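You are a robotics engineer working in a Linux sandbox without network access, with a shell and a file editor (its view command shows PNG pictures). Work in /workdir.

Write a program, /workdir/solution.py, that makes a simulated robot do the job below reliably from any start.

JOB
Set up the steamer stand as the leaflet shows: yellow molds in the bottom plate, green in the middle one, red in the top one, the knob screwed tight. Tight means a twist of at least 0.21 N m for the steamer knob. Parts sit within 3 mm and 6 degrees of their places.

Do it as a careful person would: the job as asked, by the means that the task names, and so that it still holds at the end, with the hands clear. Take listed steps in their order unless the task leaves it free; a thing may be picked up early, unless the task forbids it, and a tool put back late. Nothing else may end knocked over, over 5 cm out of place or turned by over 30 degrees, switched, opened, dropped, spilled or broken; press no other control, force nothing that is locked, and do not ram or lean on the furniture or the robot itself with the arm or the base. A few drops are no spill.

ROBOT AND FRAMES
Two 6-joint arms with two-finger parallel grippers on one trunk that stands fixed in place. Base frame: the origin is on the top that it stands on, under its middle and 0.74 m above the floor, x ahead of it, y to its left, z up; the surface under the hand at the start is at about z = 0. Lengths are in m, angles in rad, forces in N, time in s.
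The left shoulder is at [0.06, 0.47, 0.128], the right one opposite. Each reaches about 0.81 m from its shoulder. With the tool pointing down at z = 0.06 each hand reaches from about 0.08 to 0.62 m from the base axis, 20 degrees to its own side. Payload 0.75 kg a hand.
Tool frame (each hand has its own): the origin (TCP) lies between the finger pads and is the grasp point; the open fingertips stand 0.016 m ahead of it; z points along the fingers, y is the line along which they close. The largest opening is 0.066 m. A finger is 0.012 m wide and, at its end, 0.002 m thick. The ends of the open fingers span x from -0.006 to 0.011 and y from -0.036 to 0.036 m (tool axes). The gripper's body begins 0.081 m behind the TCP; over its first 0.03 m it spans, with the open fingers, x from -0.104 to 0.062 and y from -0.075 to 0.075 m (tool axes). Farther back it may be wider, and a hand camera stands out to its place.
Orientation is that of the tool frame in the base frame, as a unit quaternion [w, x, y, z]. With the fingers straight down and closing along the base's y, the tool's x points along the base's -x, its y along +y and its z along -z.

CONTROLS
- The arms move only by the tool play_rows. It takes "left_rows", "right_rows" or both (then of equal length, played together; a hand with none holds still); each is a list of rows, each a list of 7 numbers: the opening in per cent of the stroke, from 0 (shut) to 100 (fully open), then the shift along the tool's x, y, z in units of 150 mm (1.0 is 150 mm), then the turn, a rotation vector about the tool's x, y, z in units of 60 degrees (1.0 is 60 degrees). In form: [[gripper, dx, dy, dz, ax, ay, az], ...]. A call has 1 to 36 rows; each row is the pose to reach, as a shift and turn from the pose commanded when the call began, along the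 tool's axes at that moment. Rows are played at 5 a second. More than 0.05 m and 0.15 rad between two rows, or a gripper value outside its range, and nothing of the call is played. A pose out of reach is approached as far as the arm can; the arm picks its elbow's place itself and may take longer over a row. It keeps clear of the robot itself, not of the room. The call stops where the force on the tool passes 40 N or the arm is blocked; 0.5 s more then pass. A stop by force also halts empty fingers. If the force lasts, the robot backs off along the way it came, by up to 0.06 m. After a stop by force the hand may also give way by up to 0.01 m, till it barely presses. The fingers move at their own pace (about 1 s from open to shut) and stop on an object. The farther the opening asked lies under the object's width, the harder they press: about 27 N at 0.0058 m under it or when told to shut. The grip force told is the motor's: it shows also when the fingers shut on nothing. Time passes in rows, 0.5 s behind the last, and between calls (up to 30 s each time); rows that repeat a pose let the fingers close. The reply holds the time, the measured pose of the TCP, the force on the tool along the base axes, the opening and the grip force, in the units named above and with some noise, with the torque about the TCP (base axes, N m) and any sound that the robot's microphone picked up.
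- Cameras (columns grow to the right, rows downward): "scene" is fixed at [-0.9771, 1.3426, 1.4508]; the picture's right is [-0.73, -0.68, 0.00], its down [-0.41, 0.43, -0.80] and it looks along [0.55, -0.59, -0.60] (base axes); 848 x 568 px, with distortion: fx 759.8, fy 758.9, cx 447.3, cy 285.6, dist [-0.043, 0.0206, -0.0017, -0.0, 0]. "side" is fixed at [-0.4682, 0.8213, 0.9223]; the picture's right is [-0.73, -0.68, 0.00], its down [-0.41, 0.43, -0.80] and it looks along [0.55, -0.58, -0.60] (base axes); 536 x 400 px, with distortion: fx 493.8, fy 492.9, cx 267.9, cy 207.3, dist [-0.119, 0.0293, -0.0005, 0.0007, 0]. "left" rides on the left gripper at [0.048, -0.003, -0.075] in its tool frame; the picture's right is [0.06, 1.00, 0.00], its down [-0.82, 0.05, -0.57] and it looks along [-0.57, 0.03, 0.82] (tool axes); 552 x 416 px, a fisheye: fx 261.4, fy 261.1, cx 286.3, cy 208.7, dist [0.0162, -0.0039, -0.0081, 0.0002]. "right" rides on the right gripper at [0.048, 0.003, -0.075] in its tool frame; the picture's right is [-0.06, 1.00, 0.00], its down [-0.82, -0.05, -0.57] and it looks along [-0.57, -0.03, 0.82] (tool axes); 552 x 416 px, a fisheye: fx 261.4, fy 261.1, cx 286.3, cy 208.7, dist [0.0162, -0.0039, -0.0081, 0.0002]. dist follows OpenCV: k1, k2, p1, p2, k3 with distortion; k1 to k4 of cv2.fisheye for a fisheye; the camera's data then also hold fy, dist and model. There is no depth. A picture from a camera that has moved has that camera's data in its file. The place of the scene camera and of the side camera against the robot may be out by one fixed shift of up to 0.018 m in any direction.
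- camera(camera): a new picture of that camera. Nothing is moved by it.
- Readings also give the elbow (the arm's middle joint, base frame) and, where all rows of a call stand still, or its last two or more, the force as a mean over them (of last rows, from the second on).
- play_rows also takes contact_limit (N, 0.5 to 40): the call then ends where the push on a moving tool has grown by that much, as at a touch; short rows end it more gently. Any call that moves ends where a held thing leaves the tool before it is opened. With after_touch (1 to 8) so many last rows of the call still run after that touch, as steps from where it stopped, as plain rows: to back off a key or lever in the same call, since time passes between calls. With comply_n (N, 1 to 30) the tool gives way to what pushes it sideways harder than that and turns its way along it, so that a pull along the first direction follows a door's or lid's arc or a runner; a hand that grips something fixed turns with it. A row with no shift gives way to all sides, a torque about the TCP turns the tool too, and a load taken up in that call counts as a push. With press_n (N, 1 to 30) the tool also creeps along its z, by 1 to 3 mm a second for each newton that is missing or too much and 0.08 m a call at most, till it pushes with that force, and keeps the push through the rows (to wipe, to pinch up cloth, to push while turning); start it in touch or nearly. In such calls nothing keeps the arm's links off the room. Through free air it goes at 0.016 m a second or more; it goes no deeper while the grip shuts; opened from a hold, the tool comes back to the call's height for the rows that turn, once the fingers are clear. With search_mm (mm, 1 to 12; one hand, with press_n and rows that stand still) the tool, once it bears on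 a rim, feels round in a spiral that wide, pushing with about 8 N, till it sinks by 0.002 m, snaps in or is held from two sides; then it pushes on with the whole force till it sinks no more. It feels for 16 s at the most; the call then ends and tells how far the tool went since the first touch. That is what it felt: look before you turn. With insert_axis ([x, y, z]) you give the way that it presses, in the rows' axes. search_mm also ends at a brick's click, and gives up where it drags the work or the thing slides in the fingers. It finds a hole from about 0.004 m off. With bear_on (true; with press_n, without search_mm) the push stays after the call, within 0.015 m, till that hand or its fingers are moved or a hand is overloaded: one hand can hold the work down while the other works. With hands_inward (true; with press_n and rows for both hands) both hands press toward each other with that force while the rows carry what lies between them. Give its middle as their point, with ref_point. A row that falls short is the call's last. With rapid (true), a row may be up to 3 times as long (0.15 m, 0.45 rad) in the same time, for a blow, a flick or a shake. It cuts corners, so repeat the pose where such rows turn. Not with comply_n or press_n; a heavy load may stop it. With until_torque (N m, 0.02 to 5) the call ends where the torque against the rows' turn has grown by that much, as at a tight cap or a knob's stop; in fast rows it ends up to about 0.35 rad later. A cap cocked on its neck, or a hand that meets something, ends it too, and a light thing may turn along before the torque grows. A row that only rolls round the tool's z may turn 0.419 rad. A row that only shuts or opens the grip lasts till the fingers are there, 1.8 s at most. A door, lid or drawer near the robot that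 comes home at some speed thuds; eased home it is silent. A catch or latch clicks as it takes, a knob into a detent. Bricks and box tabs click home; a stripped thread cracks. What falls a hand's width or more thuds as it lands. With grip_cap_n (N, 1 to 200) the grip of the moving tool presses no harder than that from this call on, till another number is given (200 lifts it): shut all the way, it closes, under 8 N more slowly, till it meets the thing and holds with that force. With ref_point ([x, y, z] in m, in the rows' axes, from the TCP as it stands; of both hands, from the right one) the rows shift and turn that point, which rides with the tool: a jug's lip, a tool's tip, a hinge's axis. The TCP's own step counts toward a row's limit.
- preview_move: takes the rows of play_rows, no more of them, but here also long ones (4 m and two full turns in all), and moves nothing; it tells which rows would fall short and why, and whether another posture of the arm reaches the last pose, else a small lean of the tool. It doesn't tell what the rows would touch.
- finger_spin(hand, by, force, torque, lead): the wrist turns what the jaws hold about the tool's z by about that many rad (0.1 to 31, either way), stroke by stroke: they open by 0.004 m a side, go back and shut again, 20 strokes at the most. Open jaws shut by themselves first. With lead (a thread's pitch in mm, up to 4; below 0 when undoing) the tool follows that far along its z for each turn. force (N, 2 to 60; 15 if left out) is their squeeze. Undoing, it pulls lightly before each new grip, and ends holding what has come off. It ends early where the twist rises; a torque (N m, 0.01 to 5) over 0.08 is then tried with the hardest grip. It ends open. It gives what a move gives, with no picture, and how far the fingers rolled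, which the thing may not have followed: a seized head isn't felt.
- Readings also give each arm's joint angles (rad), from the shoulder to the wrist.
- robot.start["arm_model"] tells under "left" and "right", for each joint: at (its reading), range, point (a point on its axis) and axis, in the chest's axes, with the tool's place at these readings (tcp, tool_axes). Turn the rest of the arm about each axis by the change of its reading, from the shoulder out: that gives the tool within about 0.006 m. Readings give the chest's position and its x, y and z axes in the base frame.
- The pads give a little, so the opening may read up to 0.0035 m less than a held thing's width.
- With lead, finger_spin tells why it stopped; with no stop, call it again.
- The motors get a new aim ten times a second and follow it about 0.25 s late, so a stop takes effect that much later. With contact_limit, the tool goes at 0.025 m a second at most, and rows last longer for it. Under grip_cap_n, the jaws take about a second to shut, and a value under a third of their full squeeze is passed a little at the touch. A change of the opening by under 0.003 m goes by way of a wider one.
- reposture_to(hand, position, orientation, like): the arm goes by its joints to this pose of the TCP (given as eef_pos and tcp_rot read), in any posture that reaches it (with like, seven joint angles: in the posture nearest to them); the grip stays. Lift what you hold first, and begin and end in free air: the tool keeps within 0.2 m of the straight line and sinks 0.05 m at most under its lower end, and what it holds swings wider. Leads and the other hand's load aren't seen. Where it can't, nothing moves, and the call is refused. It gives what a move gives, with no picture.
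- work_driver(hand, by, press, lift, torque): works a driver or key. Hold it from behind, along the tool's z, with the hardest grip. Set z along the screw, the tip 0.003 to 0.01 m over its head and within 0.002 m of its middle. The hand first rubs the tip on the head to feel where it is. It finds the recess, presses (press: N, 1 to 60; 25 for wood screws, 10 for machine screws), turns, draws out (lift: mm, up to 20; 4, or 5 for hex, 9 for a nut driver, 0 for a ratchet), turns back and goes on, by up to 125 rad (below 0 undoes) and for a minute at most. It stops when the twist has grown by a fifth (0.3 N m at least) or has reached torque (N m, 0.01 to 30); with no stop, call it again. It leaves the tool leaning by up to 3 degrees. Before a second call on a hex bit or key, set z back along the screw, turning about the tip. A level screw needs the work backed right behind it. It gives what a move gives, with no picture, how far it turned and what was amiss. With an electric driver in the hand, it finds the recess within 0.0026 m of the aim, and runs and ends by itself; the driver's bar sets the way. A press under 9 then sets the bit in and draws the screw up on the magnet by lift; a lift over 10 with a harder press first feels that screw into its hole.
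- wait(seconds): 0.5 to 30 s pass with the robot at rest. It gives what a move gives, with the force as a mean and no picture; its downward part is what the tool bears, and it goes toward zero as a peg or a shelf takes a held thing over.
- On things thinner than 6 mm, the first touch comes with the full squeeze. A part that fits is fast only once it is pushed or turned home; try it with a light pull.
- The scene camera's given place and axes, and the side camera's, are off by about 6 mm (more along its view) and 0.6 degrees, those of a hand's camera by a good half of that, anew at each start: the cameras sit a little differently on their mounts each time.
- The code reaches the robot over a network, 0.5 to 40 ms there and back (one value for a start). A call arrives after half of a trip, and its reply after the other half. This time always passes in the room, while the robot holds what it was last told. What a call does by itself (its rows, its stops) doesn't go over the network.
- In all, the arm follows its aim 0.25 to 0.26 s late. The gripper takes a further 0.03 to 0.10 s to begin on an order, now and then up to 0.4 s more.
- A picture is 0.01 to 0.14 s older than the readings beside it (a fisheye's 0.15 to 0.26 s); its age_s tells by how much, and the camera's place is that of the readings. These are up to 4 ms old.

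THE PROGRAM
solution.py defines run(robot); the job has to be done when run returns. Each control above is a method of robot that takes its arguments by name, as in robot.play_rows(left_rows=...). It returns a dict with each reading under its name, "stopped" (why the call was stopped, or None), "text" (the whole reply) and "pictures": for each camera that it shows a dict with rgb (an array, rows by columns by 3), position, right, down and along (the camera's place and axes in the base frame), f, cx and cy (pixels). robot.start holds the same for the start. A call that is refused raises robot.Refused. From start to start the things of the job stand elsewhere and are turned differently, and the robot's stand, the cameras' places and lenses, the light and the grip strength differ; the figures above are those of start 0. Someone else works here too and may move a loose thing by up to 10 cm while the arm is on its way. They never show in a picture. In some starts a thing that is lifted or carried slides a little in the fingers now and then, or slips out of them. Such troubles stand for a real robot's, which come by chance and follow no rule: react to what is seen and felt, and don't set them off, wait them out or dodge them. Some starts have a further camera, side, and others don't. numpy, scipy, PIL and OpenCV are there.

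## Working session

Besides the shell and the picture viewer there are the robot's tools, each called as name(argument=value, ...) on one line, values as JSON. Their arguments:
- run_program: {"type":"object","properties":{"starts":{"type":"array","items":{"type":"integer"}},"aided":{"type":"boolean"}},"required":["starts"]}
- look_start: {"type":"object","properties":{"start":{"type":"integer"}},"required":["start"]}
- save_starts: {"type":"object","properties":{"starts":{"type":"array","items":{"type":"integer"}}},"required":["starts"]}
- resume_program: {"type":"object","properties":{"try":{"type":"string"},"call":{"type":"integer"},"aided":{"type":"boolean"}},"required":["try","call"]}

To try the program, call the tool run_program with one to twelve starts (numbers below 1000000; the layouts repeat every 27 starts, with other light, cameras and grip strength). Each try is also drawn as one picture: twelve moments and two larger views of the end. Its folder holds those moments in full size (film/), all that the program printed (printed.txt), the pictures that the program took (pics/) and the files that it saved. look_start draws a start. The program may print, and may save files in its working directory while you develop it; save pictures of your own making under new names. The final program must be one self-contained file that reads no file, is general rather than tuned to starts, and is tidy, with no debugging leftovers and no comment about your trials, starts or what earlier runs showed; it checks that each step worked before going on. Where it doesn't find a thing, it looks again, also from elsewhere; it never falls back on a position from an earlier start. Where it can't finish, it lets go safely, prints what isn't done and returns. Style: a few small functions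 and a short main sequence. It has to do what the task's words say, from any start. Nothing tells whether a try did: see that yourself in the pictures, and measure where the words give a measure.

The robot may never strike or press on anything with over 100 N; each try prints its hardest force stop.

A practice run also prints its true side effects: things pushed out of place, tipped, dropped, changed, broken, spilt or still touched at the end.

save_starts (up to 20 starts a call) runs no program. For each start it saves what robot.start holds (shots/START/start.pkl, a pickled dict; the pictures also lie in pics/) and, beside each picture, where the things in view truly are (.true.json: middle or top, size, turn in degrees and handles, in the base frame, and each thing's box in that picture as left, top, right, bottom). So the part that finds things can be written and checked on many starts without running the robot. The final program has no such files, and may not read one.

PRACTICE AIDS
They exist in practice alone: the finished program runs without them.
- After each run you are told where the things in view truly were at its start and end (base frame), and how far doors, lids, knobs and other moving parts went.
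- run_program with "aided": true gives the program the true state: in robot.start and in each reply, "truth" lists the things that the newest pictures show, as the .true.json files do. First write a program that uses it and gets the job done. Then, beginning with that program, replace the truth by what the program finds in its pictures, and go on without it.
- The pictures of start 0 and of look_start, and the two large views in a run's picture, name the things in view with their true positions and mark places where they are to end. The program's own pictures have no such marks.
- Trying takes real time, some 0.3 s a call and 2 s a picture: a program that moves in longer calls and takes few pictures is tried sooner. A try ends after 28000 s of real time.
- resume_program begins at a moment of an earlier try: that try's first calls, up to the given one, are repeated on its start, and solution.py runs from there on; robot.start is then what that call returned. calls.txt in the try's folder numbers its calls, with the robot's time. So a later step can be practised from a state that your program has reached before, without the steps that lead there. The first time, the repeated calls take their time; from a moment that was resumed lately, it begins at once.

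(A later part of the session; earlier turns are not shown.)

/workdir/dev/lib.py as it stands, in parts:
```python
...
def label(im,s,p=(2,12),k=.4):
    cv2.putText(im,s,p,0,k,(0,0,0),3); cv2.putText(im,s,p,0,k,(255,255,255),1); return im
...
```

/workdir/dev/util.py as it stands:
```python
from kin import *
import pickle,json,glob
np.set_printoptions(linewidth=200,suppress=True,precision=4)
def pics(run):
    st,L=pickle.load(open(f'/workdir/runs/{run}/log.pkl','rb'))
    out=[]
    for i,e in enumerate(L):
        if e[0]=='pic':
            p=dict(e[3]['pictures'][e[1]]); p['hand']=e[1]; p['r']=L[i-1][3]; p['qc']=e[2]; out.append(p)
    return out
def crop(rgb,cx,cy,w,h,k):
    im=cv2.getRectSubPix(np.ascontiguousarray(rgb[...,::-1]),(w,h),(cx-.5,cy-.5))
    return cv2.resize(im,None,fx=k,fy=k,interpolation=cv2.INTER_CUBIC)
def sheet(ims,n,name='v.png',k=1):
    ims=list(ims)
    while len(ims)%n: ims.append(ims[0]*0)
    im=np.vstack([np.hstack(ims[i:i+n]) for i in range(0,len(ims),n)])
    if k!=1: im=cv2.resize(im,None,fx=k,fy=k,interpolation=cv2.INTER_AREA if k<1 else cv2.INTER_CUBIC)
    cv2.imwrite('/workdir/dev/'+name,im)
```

run_program(starts=[1018,1019,1020,1021,1022,1023,1024,1025,1026,1027,1028,1029])

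```text
start 1018: the program ran to its end; ended at 1401 s after 624 calls; force stops 0; side effects: none; picture: runs/033_start1018/film.png
truly, at the start (base frame, m): steamer foot middle [0.381, 0.074, 0.091], turned 168.0 degrees; steamer plate middle [0.28, 0.43, 0.033], turned -87.0 degrees; batter mold middle [0.172, -0.143, 0.014], turned -114.0 degrees; batter mold middle [0.337, -0.257, 0.024], turned -91.0 degrees; batter mold middle [0.408, -0.192, 0.024], turned -91.0 degrees; steamer plate middle [0.288, 0.282, 0.033], turned -87.0 degrees; batter mold middle [0.268, -0.189, 0.024], turned -91.0 degrees; batter mold middle [0.34, -0.123, 0.024], turned -91.0 degrees; batter mold middle [0.407, -0.259, 0.024], turned -91.0 degrees; steamer plate middle [0.414, 0.363, 0.033], turned -27.0 degrees; batter mold middle [0.267, -0.256, 0.024], turned -91.0 degrees; batter mold middle [0.338, -0.19, 0.024], turned -91.0 degrees; batter mold middle [0.41, -0.125, 0.024], turned -91.0 degrees; steamer knob middle [0.336, -0.328, 0.028], turned -91.0 degrees; steamer mold board middle [0.338, -0.223, 0.005], turned -91.0 degrees; steamer plate board middle [0.348, 0.36, 0.005], turned -87.0 degrees
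truly, at the end (base frame, m): steamer foot middle [0.256, 0.045, 0.091], turned 150.0 degrees; steamer plate middle [0.256, 0.045, 0.142], turned -24.0 degrees; batter mold middle [0.232, 0.076, 0.033], turned -128.0 degrees; batter mold middle [0.239, 0.008, 0.032], turned 56.0 degrees; batter mold middle [0.295, 0.049, 0.032], turned 96.0 degrees; steamer plate middle [0.255, 0.044, 0.052], turned -23.0 degrees; batter mold middle [0.297, 0.048, 0.077], turned 47.0 degrees; batter mold middle [0.232, 0.076, 0.077], turned -74.0 degrees; batter mold middle [0.24, 0.008, 0.077], turned 34.0 degrees; steamer plate middle [0.256, 0.044, 0.097], turned -143.0 degrees; batter mold middle [0.238, 0.008, 0.122], turned -115.0 degrees; batter mold middle [0.296, 0.048, 0.122], turned 55.0 degrees; batter mold middle [0.232, 0.077, 0.122], turned -87.0 degrees; steamer knob middle [0.256, 0.045, 0.182], turned 11.0 degrees; steamer plate board middle [0.348, 0.36, 0.005], turned -87.0 degrees; steamer mold board middle [0.338, -0.223, 0.005], turned -91.0 degrees
The knob is tight at 0.38 N m.

start 1019: the program ran to its end; ended at 1343 s after 606 calls; force stops 0; side effects: none; picture: runs/033_start1019/film.png
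truly, at the start (base frame, m): steamer foot middle [0.204, 0.01, 0.091], turned 40.0 degrees; steamer plate middle [0.276, 0.394, 0.033], turned -90.0 degrees; batter mold middle [0.24, -0.152, 0.024], turned -95.0 degrees; batter mold middle [0.298, -0.291, 0.024], turned -95.0 degrees; batter mold middle [0.374, -0.231, 0.024], turned -95.0 degrees; steamer plate middle [0.276, 0.246, 0.033], turned -90.0 degrees; batter mold middle [0.234, -0.219, 0.024], turned -95.0 degrees; batter mold middle [0.31, -0.158, 0.024], turned -95.0 degrees; batter mold middle [0.368, -0.297, 0.024], turned -95.0 degrees; steamer plate middle [0.406, 0.32, 0.033], turned -30.0 degrees; batter mold middle [0.228, -0.285, 0.024], turned -95.0 degrees; batter mold middle [0.304, -0.225, 0.024], turned -95.0 degrees; batter mold middle [0.379, -0.164, 0.024], turned -95.0 degrees; steamer knob middle [0.292, -0.362, 0.028], turned -95.0 degrees; steamer mold board middle [0.301, -0.258, 0.005], turned -95.0 degrees; steamer stand leaflet middle [0.605, 0.03, 0.133], turned -90.0 degrees
truly, at the end (base frame, m): steamer foot middle [0.242, 0.031, 0.091], turned 31.0 degrees; steamer plate middle [0.242, 0.031, 0.142], turned -26.0 degrees; batter mold middle [0.22, 0.065, 0.033], turned 149.0 degrees; batter mold middle [0.226, -0.005, 0.032], turned -60.0 degrees; batter mold middle [0.283, 0.034, 0.032], turned 51.0 degrees; steamer plate middle [0.243, 0.032, 0.052], turned -25.0 degrees; batter mold middle [0.219, 0.065, 0.077], turned 149.0 degrees; batter mold middle [0.225, -0.005, 0.077], turned -174.0 degrees; batter mold middle [0.282, 0.034, 0.077], turned -52.0 degrees; steamer plate middle [0.242, 0.031, 0.097], turned -146.0 degrees; batter mold middle [0.224, -0.005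, 0.122], turned 20.0 degrees; batter mold middle [0.282, 0.034, 0.122], turned -140.0 degrees; batter mold middle [0.219, 0.064, 0.122], turned -81.0 degrees; steamer knob middle [0.242, 0.031, 0.182], turned -169.0 degrees; steamer mold board middle [0.301, -0.258, 0.005], turned -95.0 degrees; steamer plate board middle [0.34, 0.32, 0.005], turned -90.0 degrees
The knob is tight at 0.39 N m.

start 1020: the program ran to its end; ended at 1357 s after 597 calls; force stops 0; side effects: none; picture: runs/033_start1020/film.png
truly, at the start (base frame, m): steamer foot middle [0.252, 0.047, 0.091], turned 142.0 degrees; steamer plate middle [0.276, 0.426, 0.033], turned -86.0 degrees; batter mold middle [0.257, -0.118, 0.024], turned -101.0 degrees; batter mold middle [0.301, -0.262, 0.024], turned -101.0 degrees; batter mold middle [0.382, -0.21, 0.024], turned -101.0 degrees; steamer plate middle [0.227, 0.256, 0.033], turned 77.0 degrees; batter mold middle [0.244, -0.183, 0.024], turned -101.0 degrees; batter mold middle [0.326, -0.131, 0.024], turned -101.0 degrees; batter mold middle [0.369, -0.276, 0.024], turned -101.0 degrees; steamer plate middle [0.411, 0.361, 0.033], turned -26.0 degrees; batter mold middle [0.232, -0.249, 0.024], turned -101.0 degrees; batter mold middle [0.313, -0.197, 0.024], turned -101.0 degrees; batter mold middle [0.395, -0.144, 0.024], turned -101.0 degrees; steamer knob middle [0.287, -0.332, 0.028], turned -101.0 degrees; steamer mold board middle [0.307, -0.229, 0.005], turned -101.0 degrees; steamer stand leaflet middle [0.609, 0.015, 0.133], turned -91.0 degrees
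truly, at the end (base frame, m): steamer foot middle [0.253, 0.046, 0.091], turned 139.0 degrees; steamer plate middle [0.253, 0.046, 0.142], turned -25.0 degrees; batter mold middle [0.229, 0.078, 0.032], turned -114.0 degrees; batter mold middle [0.293, 0.049, 0.033], turned 96.0 degrees; batter mold middle [0.237, 0.009, 0.032], turned 66.0 degrees; steamer plate middle [0.253, 0.045, 0.052], turned -24.0 degrees; batter mold middle [0.293, 0.049, 0.077], turned -95.0 degrees; batter mold middle [0.23, 0.078, 0.077], turned -91.0 degrees; batter mold middle [0.236, 0.01, 0.077], turned 24.0 degrees; steamer plate middle [0.253, 0.045, 0.097], turned -145.0 degrees; batter mold middle [0.237, 0.009, 0.122], turned -167.0 degrees; batter mold middle [0.294, 0.048, 0.122], turned 44.0 degrees; batter mold middle [0.229, 0.078, 0.122], turned -97.0 degrees; steamer knob middle [0.253, 0.046, 0.182], turned -32.0 degrees; steamer mold board middle [0.307, -0.229, 0.005], turned -101.0 degrees; steamer plate board middle [0.345, 0.357, 0.005], turned -86.0 degrees
The knob is tight at 0.38 N m.

start 1021: the program ran to its end; ended at 1473 s after 640 calls; force stops 0; side effects: none; picture: runs/033_start1021/film.png
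truly, at the start (base frame, m): steamer foot middle [0.344, 0.046, 0.091], turned -138.0 degrees; steamer plate middle [0.218, 0.463, 0.033], turned 78.0 degrees; batter mold middle [0.199, -0.125, 0.014], turned -98.0 degrees; batter mold middle [0.33, -0.272, 0.024], turned -91.0 degrees; batter mold middle [0.401, -0.207, 0.024], turned -91.0 degrees; steamer plate middle [0.276, 0.246, 0.033], turned -90.0 degrees; batter mold middle [0.261, -0.204, 0.024], turned -91.0 degrees; batter mold middle [0.332, -0.138, 0.024], turned -91.0 degrees; batter mold middle [0.4, -0.274, 0.024], turned -91.0 degrees; steamer plate middle [0.406, 0.32, 0.033], turned -30.0 degrees; batter mold middle [0.26, -0.271, 0.024], turned -91.0 degrees; batter mold middle [0.331, -0.205, 0.024], turned -91.0 degrees; batter mold middle [0.402, -0.14, 0.024], turned -91.0 degrees; steamer knob middle [0.329, -0.343, 0.028], turned -91.0 degrees; steamer mold board middle [0.331, -0.238, 0.005], turned -91.0 degrees; steamer stand leaflet middle [0.607, 0.004, 0.133], turned -92.0 degrees
truly, at the end (base frame, m): steamer foot middle [0.254, 0.042, 0.091], turned -139.0 degrees; steamer plate middle [0.255, 0.042, 0.142], turned -143.0 degrees; batter mold middle [0.231, 0.075, 0.032], turned 143.0 degrees; batter mold middle [0.237, 0.007, 0.032], turned 33.0 degrees; batter mold middle [0.293, 0.045, 0.032], turned 75.0 degrees; steamer plate middle [0.254, 0.042, 0.052], turned -25.0 degrees; batter mold middle [0.295, 0.046, 0.077], turned -89.0 degrees; batter mold middle [0.23, 0.075, 0.077], turned 165.0 degrees; batter mold middle [0.238, 0.005, 0.077], turned -26.0 degrees; steamer plate middle [0.255, 0.042, 0.097], turned -144.0 degrees; batter mold middle [0.238, 0.005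, 0.122], turned -151.0 degrees; batter mold middle [0.294, 0.048, 0.122], turned -74.0 degrees; batter mold middle [0.23, 0.074, 0.122], turned -66.0 degrees; steamer knob middle [0.254, 0.042, 0.182], turned -169.0 degrees; steamer plate board middle [0.34, 0.32, 0.005], turned -90.0 degrees; steamer mold board middle [0.331, -0.238, 0.005], turned -91.0 degrees
The knob is tight at 0.38 N m.

start 1022: the program ran to its end; ended at 1474 s after 651 calls; force stops 0; side effects: none; picture: runs/033_start1022/film.png
truly, at the start (base frame, m): steamer foot middle [0.357, -0.031, 0.091], turned -54.0 degrees; steamer plate middle [0.206, 0.346, 0.033], turned -94.0 degrees; batter mold middle [0.271, -0.185, 0.024], turned -92.0 degrees; batter mold middle [0.337, -0.321, 0.024], turned -92.0 degrees; batter mold middle [0.409, -0.256, 0.024], turned -92.0 degrees; steamer plate middle [0.276, 0.196, 0.033], turned -90.0 degrees; batter mold middle [0.269, -0.252, 0.024], turned -92.0 degrees; batter mold middle [0.341, -0.187, 0.024], turned -92.0 degrees; batter mold middle [0.407, -0.323, 0.024], turned -92.0 degrees; steamer plate middle [0.406, 0.27, 0.033], turned -30.0 degrees; batter mold middle [0.267, -0.319, 0.024], turned -92.0 degrees; batter mold middle [0.339, -0.254, 0.024], turned -92.0 degrees; batter mold middle [0.411, -0.189, 0.024], turned -92.0 degrees; steamer knob middle [0.335, -0.392, 0.028], turned -92.0 degrees; steamer mold board middle [0.338, -0.287, 0.005], turned -92.0 degrees; steamer stand leaflet middle [0.608, -0.066, 0.133], turned -87.0 degrees
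truly, at the end (base frame, m): steamer foot middle [0.239, 0.041, 0.091], turned -42.0 degrees; steamer plate middle [0.239, 0.041, 0.142], turned -32.0 degrees; batter mold middle [0.219, 0.077, 0.033], turned -92.0 degrees; batter mold middle [0.218, 0.007, 0.033], turned -74.0 degrees; batter mold middle [0.278, 0.041, 0.032], turned 66.0 degrees; steamer plate middle [0.238, 0.042, 0.052], turned -31.0 degrees; batter mold middle [0.218, 0.075, 0.077], turned 157.0 degrees; batter mold middle [0.279, 0.039, 0.077], turned -84.0 degrees; batter mold middle [0.218, 0.006, 0.077], turned 38.0 degrees; steamer plate middle [0.239, 0.041, 0.097], turned -151.0 degrees; batter mold middle [0.216, 0.007, 0.122], turned -157.0 degrees; batter mold middle [0.278, 0.038, 0.122], turned -63.0 degrees; batter mold middle [0.22, 0.075, 0.122], turned 176.0 degrees; steamer knob middle [0.239, 0.041, 0.182], turned 4.0 degrees; steamer mold board middle [0.338, -0.287, 0.005], turned -92.0 degrees; steamer plate board middle [0.34, 0.27, 0.005], turned -90.0 degrees
The knob is tight at 0.37 N m.

start 1023: the program ran to its end; ended at 1485 s after 668 calls; force stops 0; side effects: none; picture: runs/033_start1023/film.png
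truly, at the start (base frame, m): steamer foot middle [0.193, 0.055, 0.091], turned 158.0 degrees; steamer plate middle [0.276, 0.394, 0.033], turned -90.0 degrees; batter mold middle [0.217, -0.131, 0.018], turned 12.0 degrees; batter mold middle [0.332, -0.298, 0.024], turned -97.0 degrees; batter mold middle [0.409, -0.24, 0.024], turned -97.0 degrees; steamer plate middle [0.276, 0.246, 0.033], turned -90.0 degrees; batter mold middle [0.27, -0.224, 0.024], turned -97.0 degrees; batter mold middle [0.348, -0.165, 0.024], turned -97.0 degrees; batter mold middle [0.402, -0.307, 0.024], turned -97.0 degrees; steamer plate middle [0.406, 0.32, 0.033], turned -30.0 degrees; batter mold middle [0.262, -0.29, 0.024], turned -97.0 degrees; batter mold middle [0.34, -0.232, 0.024], turned -97.0 degrees; batter mold middle [0.417, -0.173, 0.024], turned -97.0 degrees; steamer knob middle [0.324, -0.369, 0.028], turned -97.0 degrees; steamer mold board middle [0.336, -0.265, 0.005], turned -97.0 degrees; steamer stand leaflet middle [0.605, 0.03, 0.133], turned -90.0 degrees
truly, at the end (base frame, m): steamer foot middle [0.25, 0.046, 0.091], turned 143.0 degrees; steamer plate middle [0.25, 0.046, 0.142], turned -31.0 degrees; batter mold middle [0.23, 0.011, 0.032], turned -65.0 degrees; batter mold middle [0.29, 0.044, 0.033], turned -117.0 degrees; batter mold middle [0.23, 0.081, 0.032], turned -167.0 degrees; steamer plate middle [0.25, 0.045, 0.052], turned -31.0 degrees; batter mold middle [0.289, 0.044, 0.077], turned 45.0 degrees; batter mold middle [0.23, 0.08, 0.077], turned -74.0 degrees; batter mold middle [0.229, 0.01, 0.077], turned -100.0 degrees; steamer plate middle [0.249, 0.045, 0.097], turned -151.0 degrees; batter mold middle [0.289, 0.044, 0.122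], turned 72.0 degrees; batter mold middle [0.229, 0.012, 0.122], turned -13.0 degrees; batter mold middle [0.23, 0.08, 0.122], turned -108.0 degrees; steamer knob middle [0.25, 0.046, 0.182], turned -37.0 degrees; steamer plate board middle [0.34, 0.32, 0.005], turned -90.0 degrees; steamer mold board middle [0.336, -0.265, 0.005], turned -97.0 degrees
Trouble: the yellow mold does not sit in its hole
The knob is tight at 0.36 N m.

start 1024: the program ran to its end; ended at 1459 s after 634 calls; force stops 0; side effects: none; picture: runs/033_start1024/film.png
truly, at the start (base frame, m): steamer foot middle [0.153, 0.06, 0.091], turned -148.0 degrees; steamer plate middle [0.276, 0.394, 0.033], turned -90.0 degrees; batter mold middle [0.181, -0.149, 0.014], turned 95.0 degrees; batter mold middle [0.34, -0.281, 0.024], turned -88.0 degrees; batter mold middle [0.409, -0.212, 0.024], turned -88.0 degrees; steamer plate middle [0.276, 0.246, 0.033], turned -90.0 degrees; batter mold middle [0.269, -0.216, 0.024], turned -88.0 degrees; batter mold middle [0.337, -0.147, 0.024], turned -88.0 degrees; batter mold middle [0.41, -0.279, 0.024], turned -88.0 degrees; steamer plate middle [0.406, 0.32, 0.033], turned -30.0 degrees; batter mold middle [0.27, -0.283, 0.024], turned -88.0 degrees; batter mold middle [0.339, -0.214, 0.024], turned -88.0 degrees; batter mold middle [0.407, -0.145, 0.024], turned -88.0 degrees; steamer knob middle [0.342, -0.352, 0.028], turned -88.0 degrees; steamer mold board middle [0.339, -0.247, 0.005], turned -88.0 degrees; steamer plate board middle [0.34, 0.32, 0.005], turned -90.0 degrees
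truly, at the end (base frame, m): steamer foot middle [0.243, 0.045, 0.091], turned -146.0 degrees; steamer plate middle [0.243, 0.045, 0.142], turned -29.0 degrees; batter mold middle [0.222, 0.079, 0.033], turned -55.0 degrees; batter mold middle [0.225, 0.01, 0.032], turned -5.0 degrees; batter mold middle [0.283, 0.046, 0.032], turned 75.0 degrees; steamer plate middle [0.243, 0.045, 0.052], turned -28.0 degrees; batter mold middle [0.283, 0.047, 0.077], turned 47.0 degrees; batter mold middle [0.222, 0.079, 0.077], turned -75.0 degrees; batter mold middle [0.224, 0.011, 0.077], turned 32.0 degrees; steamer plate middle [0.243, 0.045, 0.097], turned -148.0 degrees; batter mold middle [0.223, 0.01, 0.122], turned 24.0 degrees; batter mold middle [0.283, 0.044, 0.122], turned -80.0 degrees; batter mold middle [0.223, 0.079, 0.122], turned -74.0 degrees; steamer knob middle [0.243, 0.045, 0.182], turned 8.0 degrees; steamer plate board middle [0.34, 0.32, 0.005], turned -90.0 degrees; steamer mold board middle [0.339, -0.247, 0.005], turned -88.0 degrees
The knob is tight at 0.37 N m.

start 1025: the program ran to its end; ended at 1592 s after 707 calls; force stops 0; side effects: none; picture: runs/033_start1025/film.png
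truly, at the start (base frame, m): steamer foot middle [0.285, 0.004, 0.091], turned -66.0 degrees; steamer plate middle [0.276, 0.344, 0.033], turned -90.0 degrees; batter mold middle [0.177, -0.171, 0.014], turned 65.0 degrees; batter mold middle [0.349, -0.351, 0.024], turned 59.0 degrees; batter mold middle [0.413, -0.289, 0.024], turned -92.0 degrees; steamer plate middle [0.276, 0.196, 0.033], turned -90.0 degrees; batter mold middle [0.217, -0.281, 0.018], turned -138.0 degrees; batter mold middle [0.345, -0.22, 0.024], turned -92.0 degrees; batter mold middle [0.411, -0.356, 0.024], turned -92.0 degrees; steamer plate middle [0.406, 0.27, 0.033], turned -30.0 degrees; batter mold middle [0.271, -0.352, 0.024], turned -92.0 degrees; batter mold middle [0.343, -0.287, 0.024], turned -92.0 degrees; batter mold middle [0.415, -0.222, 0.024], turned -92.0 degrees; steamer knob middle [0.339, -0.425, 0.028], turned -92.0 degrees; steamer mold board middle [0.342, -0.32, 0.005], turned -92.0 degrees; steamer stand leaflet middle [0.613, 0.032, 0.133], turned -89.0 degrees
truly, at the end (base frame, m): steamer foot middle [0.269, 0.051, 0.091], turned -73.0 degrees; steamer plate middle [0.269, 0.051, 0.142], turned -26.0 degrees; batter mold middle [0.247, 0.084, 0.032], turned 32.0 degrees; batter mold middle [0.252, 0.015, 0.033], turned 176.0 degrees; batter mold middle [0.309, 0.055, 0.033], turned 75.0 degrees; steamer plate middle [0.27, 0.051, 0.052], turned -25.0 degrees; batter mold middle [0.252, 0.015, 0.077], turned 120.0 degrees; batter mold middle [0.247, 0.084, 0.077], turned 163.0 degrees; batter mold middle [0.309, 0.054, 0.077], turned -54.0 degrees; steamer plate middle [0.27, 0.051, 0.097], turned -146.0 degrees; batter mold middle [0.252, 0.015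, 0.122], turned 27.0 degrees; batter mold middle [0.309, 0.054, 0.122], turned -61.0 degrees; batter mold middle [0.247, 0.084, 0.122], turned -30.0 degrees; steamer knob middle [0.269, 0.051, 0.182], turned 56.0 degrees; steamer plate board middle [0.34, 0.27, 0.005], turned -90.0 degrees; steamer mold board middle [0.342, -0.32, 0.005], turned -92.0 degrees
Trouble: the knob is no longer there
The knob is tight at 0.36 N m.

start 1026: the program ran to its end; ended at 1401 s after 630 calls; force stops 0; side effects: none; picture: runs/033_start1026/film.png
truly, at the start (base frame, m): steamer foot middle [0.223, 0.068, 0.091], turned 30.0 degrees; steamer plate middle [0.217, 0.468, 0.033], turned -179.0 degrees; batter mold middle [0.245, -0.101, 0.024], turned -95.0 degrees; batter mold middle [0.302, -0.241, 0.024], turned -95.0 degrees; batter mold middle [0.378, -0.18, 0.024], turned -95.0 degrees; steamer plate middle [0.201, 0.259, 0.033], turned 29.0 degrees; batter mold middle [0.239, -0.167, 0.024], turned -95.0 degrees; batter mold middle [0.315, -0.107, 0.024], turned -95.0 degrees; batter mold middle [0.372, -0.247, 0.024], turned -95.0 degrees; steamer plate middle [0.399, 0.347, 0.033], turned -32.0 degrees; batter mold middle [0.233, -0.234, 0.024], turned -95.0 degrees; batter mold middle [0.309, -0.174, 0.024], turned -95.0 degrees; batter mold middle [0.404, -0.101, 0.024], turned -109.0 degrees; steamer knob middle [0.296, -0.311, 0.028], turned -95.0 degrees; steamer mold board middle [0.305, -0.207, 0.005], turned -95.0 degrees; steamer stand leaflet middle [0.586, -0.038, 0.133], turned -87.0 degrees
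truly, at the end (base frame, m): steamer foot middle [0.242, 0.045, 0.091], turned 23.0 degrees; steamer plate middle [0.241, 0.045, 0.142], turned -27.0 degrees; batter mold middle [0.221, 0.079, 0.032], turned 146.0 degrees; batter mold middle [0.223, 0.009, 0.033], turned -114.0 degrees; batter mold middle [0.282, 0.046, 0.032], turned 88.0 degrees; steamer plate middle [0.242, 0.044, 0.052], turned 92.0 degrees; batter mold middle [0.282, 0.047, 0.077], turned 56.0 degrees; batter mold middle [0.219, 0.078, 0.077], turned 147.0 degrees; batter mold middle [0.223, 0.009, 0.077], turned 26.0 degrees; steamer plate middle [0.242, 0.044, 0.097], turned -27.0 degrees; batter mold middle [0.223, 0.009, 0.122], turned -9.0 degrees; batter mold middle [0.281, 0.047, 0.122], turned -84.0 degrees; batter mold middle [0.22, 0.078, 0.122], turned -106.0 degrees; steamer knob middle [0.242, 0.045, 0.182], turned -36.0 degrees; steamer plate board middle [0.333, 0.349, 0.005], turned -92.0 degrees; steamer mold board middle [0.305, -0.207, 0.005], turned -95.0 degrees
The knob is tight at 0.39 N m.

start 1027: the program ran to its end; ended at 1408 s after 626 calls; force stops 0; side effects: none; picture: runs/033_start1027/film.png
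truly, at the start (base frame, m): steamer foot middle [0.206, 0.064, 0.091], turned -96.0 degrees; steamer plate middle [0.226, 0.444, 0.033], turned -90.0 degrees; batter mold middle [0.221, -0.062, 0.024], turned -101.0 degrees; batter mold middle [0.264, -0.207, 0.024], turned -101.0 degrees; batter mold middle [0.346, -0.154, 0.024], turned -101.0 degrees; steamer plate middle [0.226, 0.296, 0.033], turned -90.0 degrees; batter mold middle [0.208, -0.128, 0.024], turned -101.0 degrees; batter mold middle [0.29, -0.075, 0.024], turned -101.0 degrees; batter mold middle [0.333, -0.22, 0.024], turned -101.0 degrees; steamer plate middle [0.356, 0.37, 0.033], turned -30.0 degrees; batter mold middle [0.195, -0.193, 0.024], turned -101.0 degrees; batter mold middle [0.277, -0.141, 0.024], turned -101.0 degrees; batter mold middle [0.409, -0.096, 0.019], turned 108.0 degrees; steamer knob middle [0.25, -0.276, 0.028], turned -101.0 degrees; steamer mold board middle [0.271, -0.173, 0.005], turned -101.0 degrees; steamer stand leaflet middle [0.556, 0.072, 0.133], turned -90.0 degrees
truly, at the end (base frame, m): steamer foot middle [0.241, 0.057, 0.091], turned -104.0 degrees; steamer plate middle [0.241, 0.056, 0.142], turned 89.0 degrees; batter mold middle [0.222, 0.092, 0.032], turned 127.0 degrees; batter mold middle [0.222, 0.022, 0.032], turned -32.0 degrees; batter mold middle [0.282, 0.056, 0.032], turned 78.0 degrees; steamer plate middle [0.242, 0.056, 0.052], turned -31.0 degrees; batter mold middle [0.281, 0.055, 0.077], turned 16.0 degrees; batter mold middle [0.222, 0.091, 0.077], turned 141.0 degrees; batter mold middle [0.221, 0.022, 0.077], turned 17.0 degrees; steamer plate middle [0.241, 0.056, 0.097], turned -151.0 degrees; batter mold middle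 [0.281, 0.055, 0.122], turned 26.0 degrees; batter mold middle [0.222, 0.091, 0.122], turned 138.0 degrees; batter mold middle [0.221, 0.022, 0.122], turned -130.0 degrees; steamer knob middle [0.241, 0.057, 0.182], turned 169.0 degrees; steamer plate board middle [0.29, 0.37, 0.005], turned -90.0 degrees; steamer mold board middle [0.271, -0.173, 0.005], turned -101.0 degrees
The knob is tight at 0.36 N m.

start 1028: the program ran to its end; ended at 1433 s after 624 calls; force stops 0; side effects: none; picture: runs/033_start1028/film.png
truly, at the start (base frame, m): steamer foot middle [0.241, 0.049, 0.091], turned 8.0 degrees; steamer plate middle [0.276, 0.394, 0.033], turned -90.0 degrees; batter mold middle [0.179, -0.148, 0.014], turned -100.0 degrees; batter mold middle [0.343, -0.297, 0.024], turned -87.0 degrees; batter mold middle [0.41, -0.226, 0.024], turned -87.0 degrees; steamer plate middle [0.186, 0.225, 0.03], turned 101.0 degrees; batter mold middle [0.27, -0.234, 0.024], turned -87.0 degrees; batter mold middle [0.336, -0.163, 0.024], turned -87.0 degrees; batter mold middle [0.413, -0.293, 0.024], turned -87.0 degrees; steamer plate middle [0.406, 0.32, 0.033], turned -30.0 degrees; batter mold middle [0.273, -0.301, 0.024], turned -87.0 degrees; batter mold middle [0.34, -0.23, 0.024], turned -87.0 degrees; batter mold middle [0.406, -0.159, 0.024], turned -87.0 degrees; steamer knob middle [0.347, -0.368, 0.028], turned -87.0 degrees; steamer mold board middle [0.342, -0.263, 0.005], turned -87.0 degrees; steamer stand leaflet middle [0.595, -0.06, 0.133], turned -87.0 degrees
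truly, at the end (base frame, m): steamer foot middle [0.245, 0.048, 0.091], turned 4.0 degrees; steamer plate middle [0.246, 0.049, 0.142], turned -24.0 degrees; batter mold middle [0.222, 0.08, 0.032], turned 176.0 degrees; batter mold middle [0.23, 0.011, 0.032], turned 64.0 degrees; batter mold middle [0.286, 0.052, 0.032], turned 77.0 degrees; steamer plate middle [0.246, 0.048, 0.052], turned -144.0 degrees; batter mold middle [0.23, 0.011, 0.077], turned 25.0 degrees; batter mold middle [0.222, 0.08, 0.077], turned -70.0 degrees; batter mold middle [0.286, 0.052, 0.077], turned 79.0 degrees; steamer plate middle [0.246, 0.048, 0.097], turned -144.0 degrees; batter mold middle [0.231, 0.012, 0.122], turned -151.0 degrees; batter mold middle [0.286, 0.053, 0.122], turned -52.0 degrees; batter mold middle [0.222, 0.081, 0.122], turned -63.0 degrees; steamer knob middle [0.245, 0.048, 0.182], turned -28.0 degrees; steamer plate board middle [0.34, 0.32, 0.005], turned -90.0 degrees; steamer mold board middle [0.342, -0.263, 0.005], turned -87.0 degrees
Trouble: the left arm stopped: stopped in row 10 (left hand): the held thing left the tool; the commanded pose is now the measured one
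The knob is tight at 0.36 N m.

start 1029: the program ran to its end; ended at 1460 s after 639 calls; force stops 0; side effects: none; picture: runs/033_start1029/film.png
truly, at the start (base frame, m): steamer foot middle [0.262, -0.001, 0.091], turned -36.0 degrees; steamer plate middle [0.276, 0.394, 0.033], turned -90.0 degrees; batter mold middle [0.248, -0.162, 0.024], turned -86.0 degrees; batter mold middle [0.327, -0.291, 0.024], turned -86.0 degrees; batter mold middle [0.392, -0.22, 0.024], turned -86.0 degrees; steamer plate middle [0.197, 0.221, 0.032], turned -125.0 degrees; batter mold middle [0.253, -0.229, 0.024], turned -86.0 degrees; batter mold middle [0.318, -0.158, 0.024], turned -86.0 degrees; batter mold middle [0.397, -0.287, 0.024], turned -86.0 degrees; steamer plate middle [0.406, 0.32, 0.033], turned -30.0 degrees; batter mold middle [0.257, -0.296, 0.024], turned -86.0 degrees; batter mold middle [0.322, -0.225, 0.024], turned -86.0 degrees; batter mold middle [0.388, -0.153, 0.024], turned -86.0 degrees; steamer knob middle [0.332, -0.362, 0.028], turned -86.0 degrees; steamer mold board middle [0.325, -0.257, 0.005], turned -86.0 degrees; steamer plate board middle [0.34, 0.32, 0.005], turned -90.0 degrees
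truly, at the end (base frame, m): steamer foot middle [0.247, 0.043, 0.091], turned -34.0 degrees; steamer plate middle [0.247, 0.043, 0.142], turned -29.0 degrees; batter mold middle [0.225, 0.077, 0.032], turned -70.0 degrees; batter mold middle [0.229, 0.007, 0.033], turned 45.0 degrees; batter mold middle [0.287, 0.045, 0.032], turned 73.0 degrees; steamer plate middle [0.246, 0.043, 0.052], turned -28.0 degrees; batter mold middle [0.227, 0.007, 0.077], turned -114.0 degrees; batter mold middle [0.224, 0.077, 0.077], turned -71.0 degrees; batter mold middle [0.286, 0.044, 0.077], turned 77.0 degrees; steamer plate middle [0.246, 0.043, 0.097], turned -148.0 degrees; batter mold middle [0.227, 0.008, 0.122], turned -155.0 degrees; batter mold middle [0.287, 0.044, 0.122], turned -63.0 degrees; batter mold middle [0.226, 0.077, 0.122], turned -72.0 degrees; steamer knob middle [0.247, 0.043, 0.182], turned -141.0 degrees; steamer plate board middle [0.34, 0.32, 0.005], turned -90.0 degrees; steamer mold board middle [0.325, -0.257, 0.005], turned -86.0 degrees
The knob is tight at 0.39 N m.
```

View /workdir/runs/033_start1028/film.png

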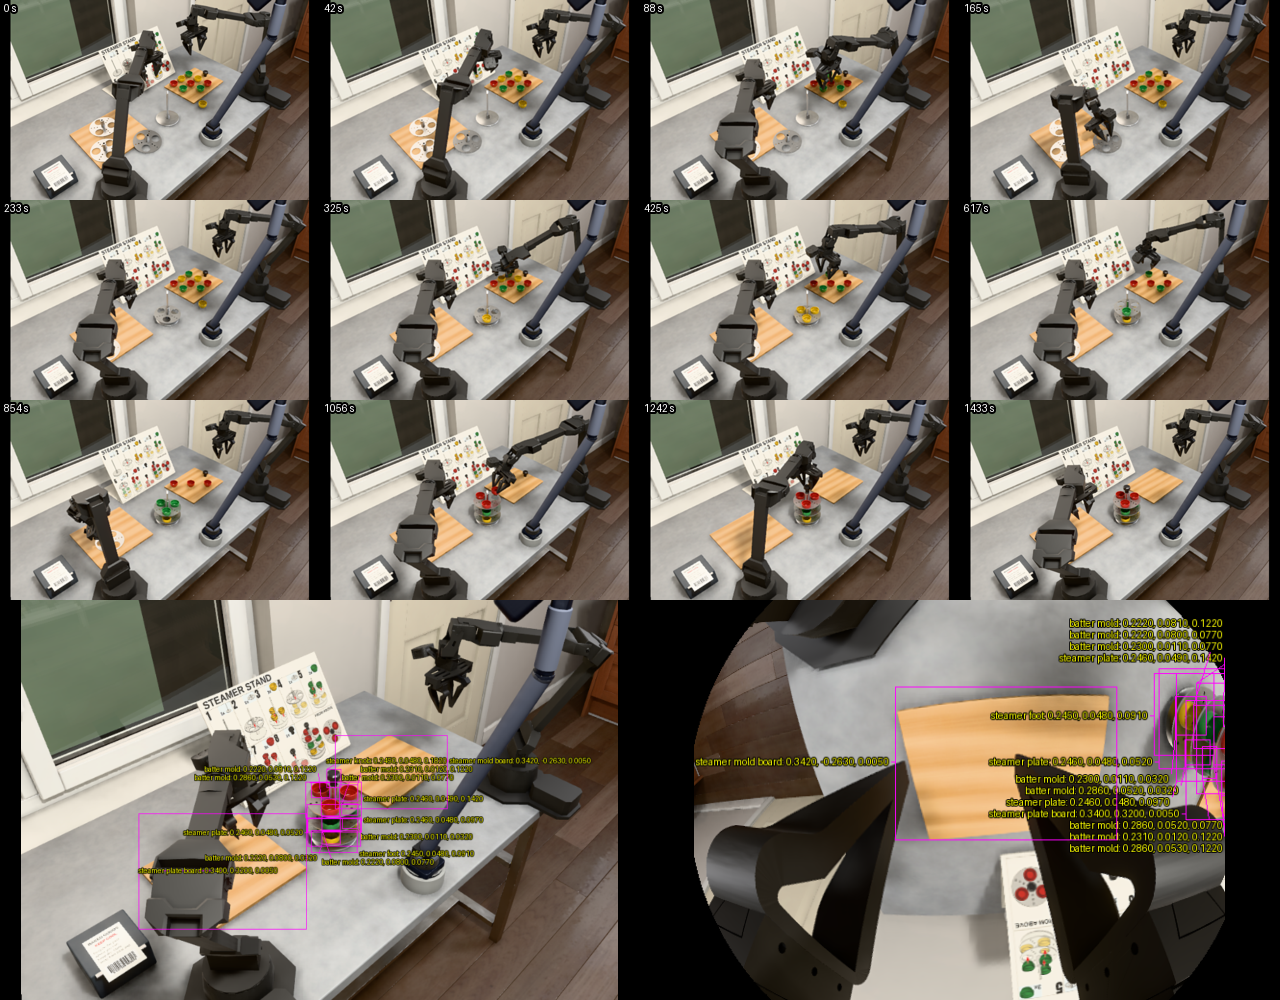

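```bash
cd /workdir; ls runs/033_start1028/film runs/033_start1028; python3 -c "
import cv2,glob
print(cv2.imread(sorted(glob.glob('runs/033_start1028/film/*'))[-1]).shape)"; cat runs/033_start1028/printed.txt; grep -c . runs/033_start1028/calls.txt; tail -5 runs/033_start1028/calls.txt | cut -c1-200
```

```text
runs/033_start1028:
calls.txt
film
film.png
pics
printed.txt
solution.py

runs/033_start1028/film:
00_0s.png
01_42s.png
02_88s.png
03_165s.png
04_233s.png
05_325s.png
06_425s.png
07_617s.png
08_854s.png
09_1056s.png
10_1242s.png
11_1433s.png
(400, 640, 3)
Trouble: the left arm stopped: stopped in row 10 (left hand): the held thing left the tool; the commanded pose is now the measured one
The knob is tight at 0.36 N m.
624
620 1424.0 s play_rows
621 1425.2 s play_rows
622 1426.9 s play_rows
623 1428.8 s play_rows
624 1432.8 s play_rows
```

```bash
cd /workdir/dev; python3 - <<'E'
from lib import *
ims=[]
for d in sorted(glob.glob('../runs/033_*')):
    im=cv2.imread(sorted(glob.glob(d+'/film/*'))[-1])[30:300,190:470]
    ims.append(label(cv2.resize(im,None,fx=1.5,fy=1.5,interpolation=cv2.INTER_CUBIC),d[-4:]))
sheet(ims,4)
E
```

```text
(no output)
```

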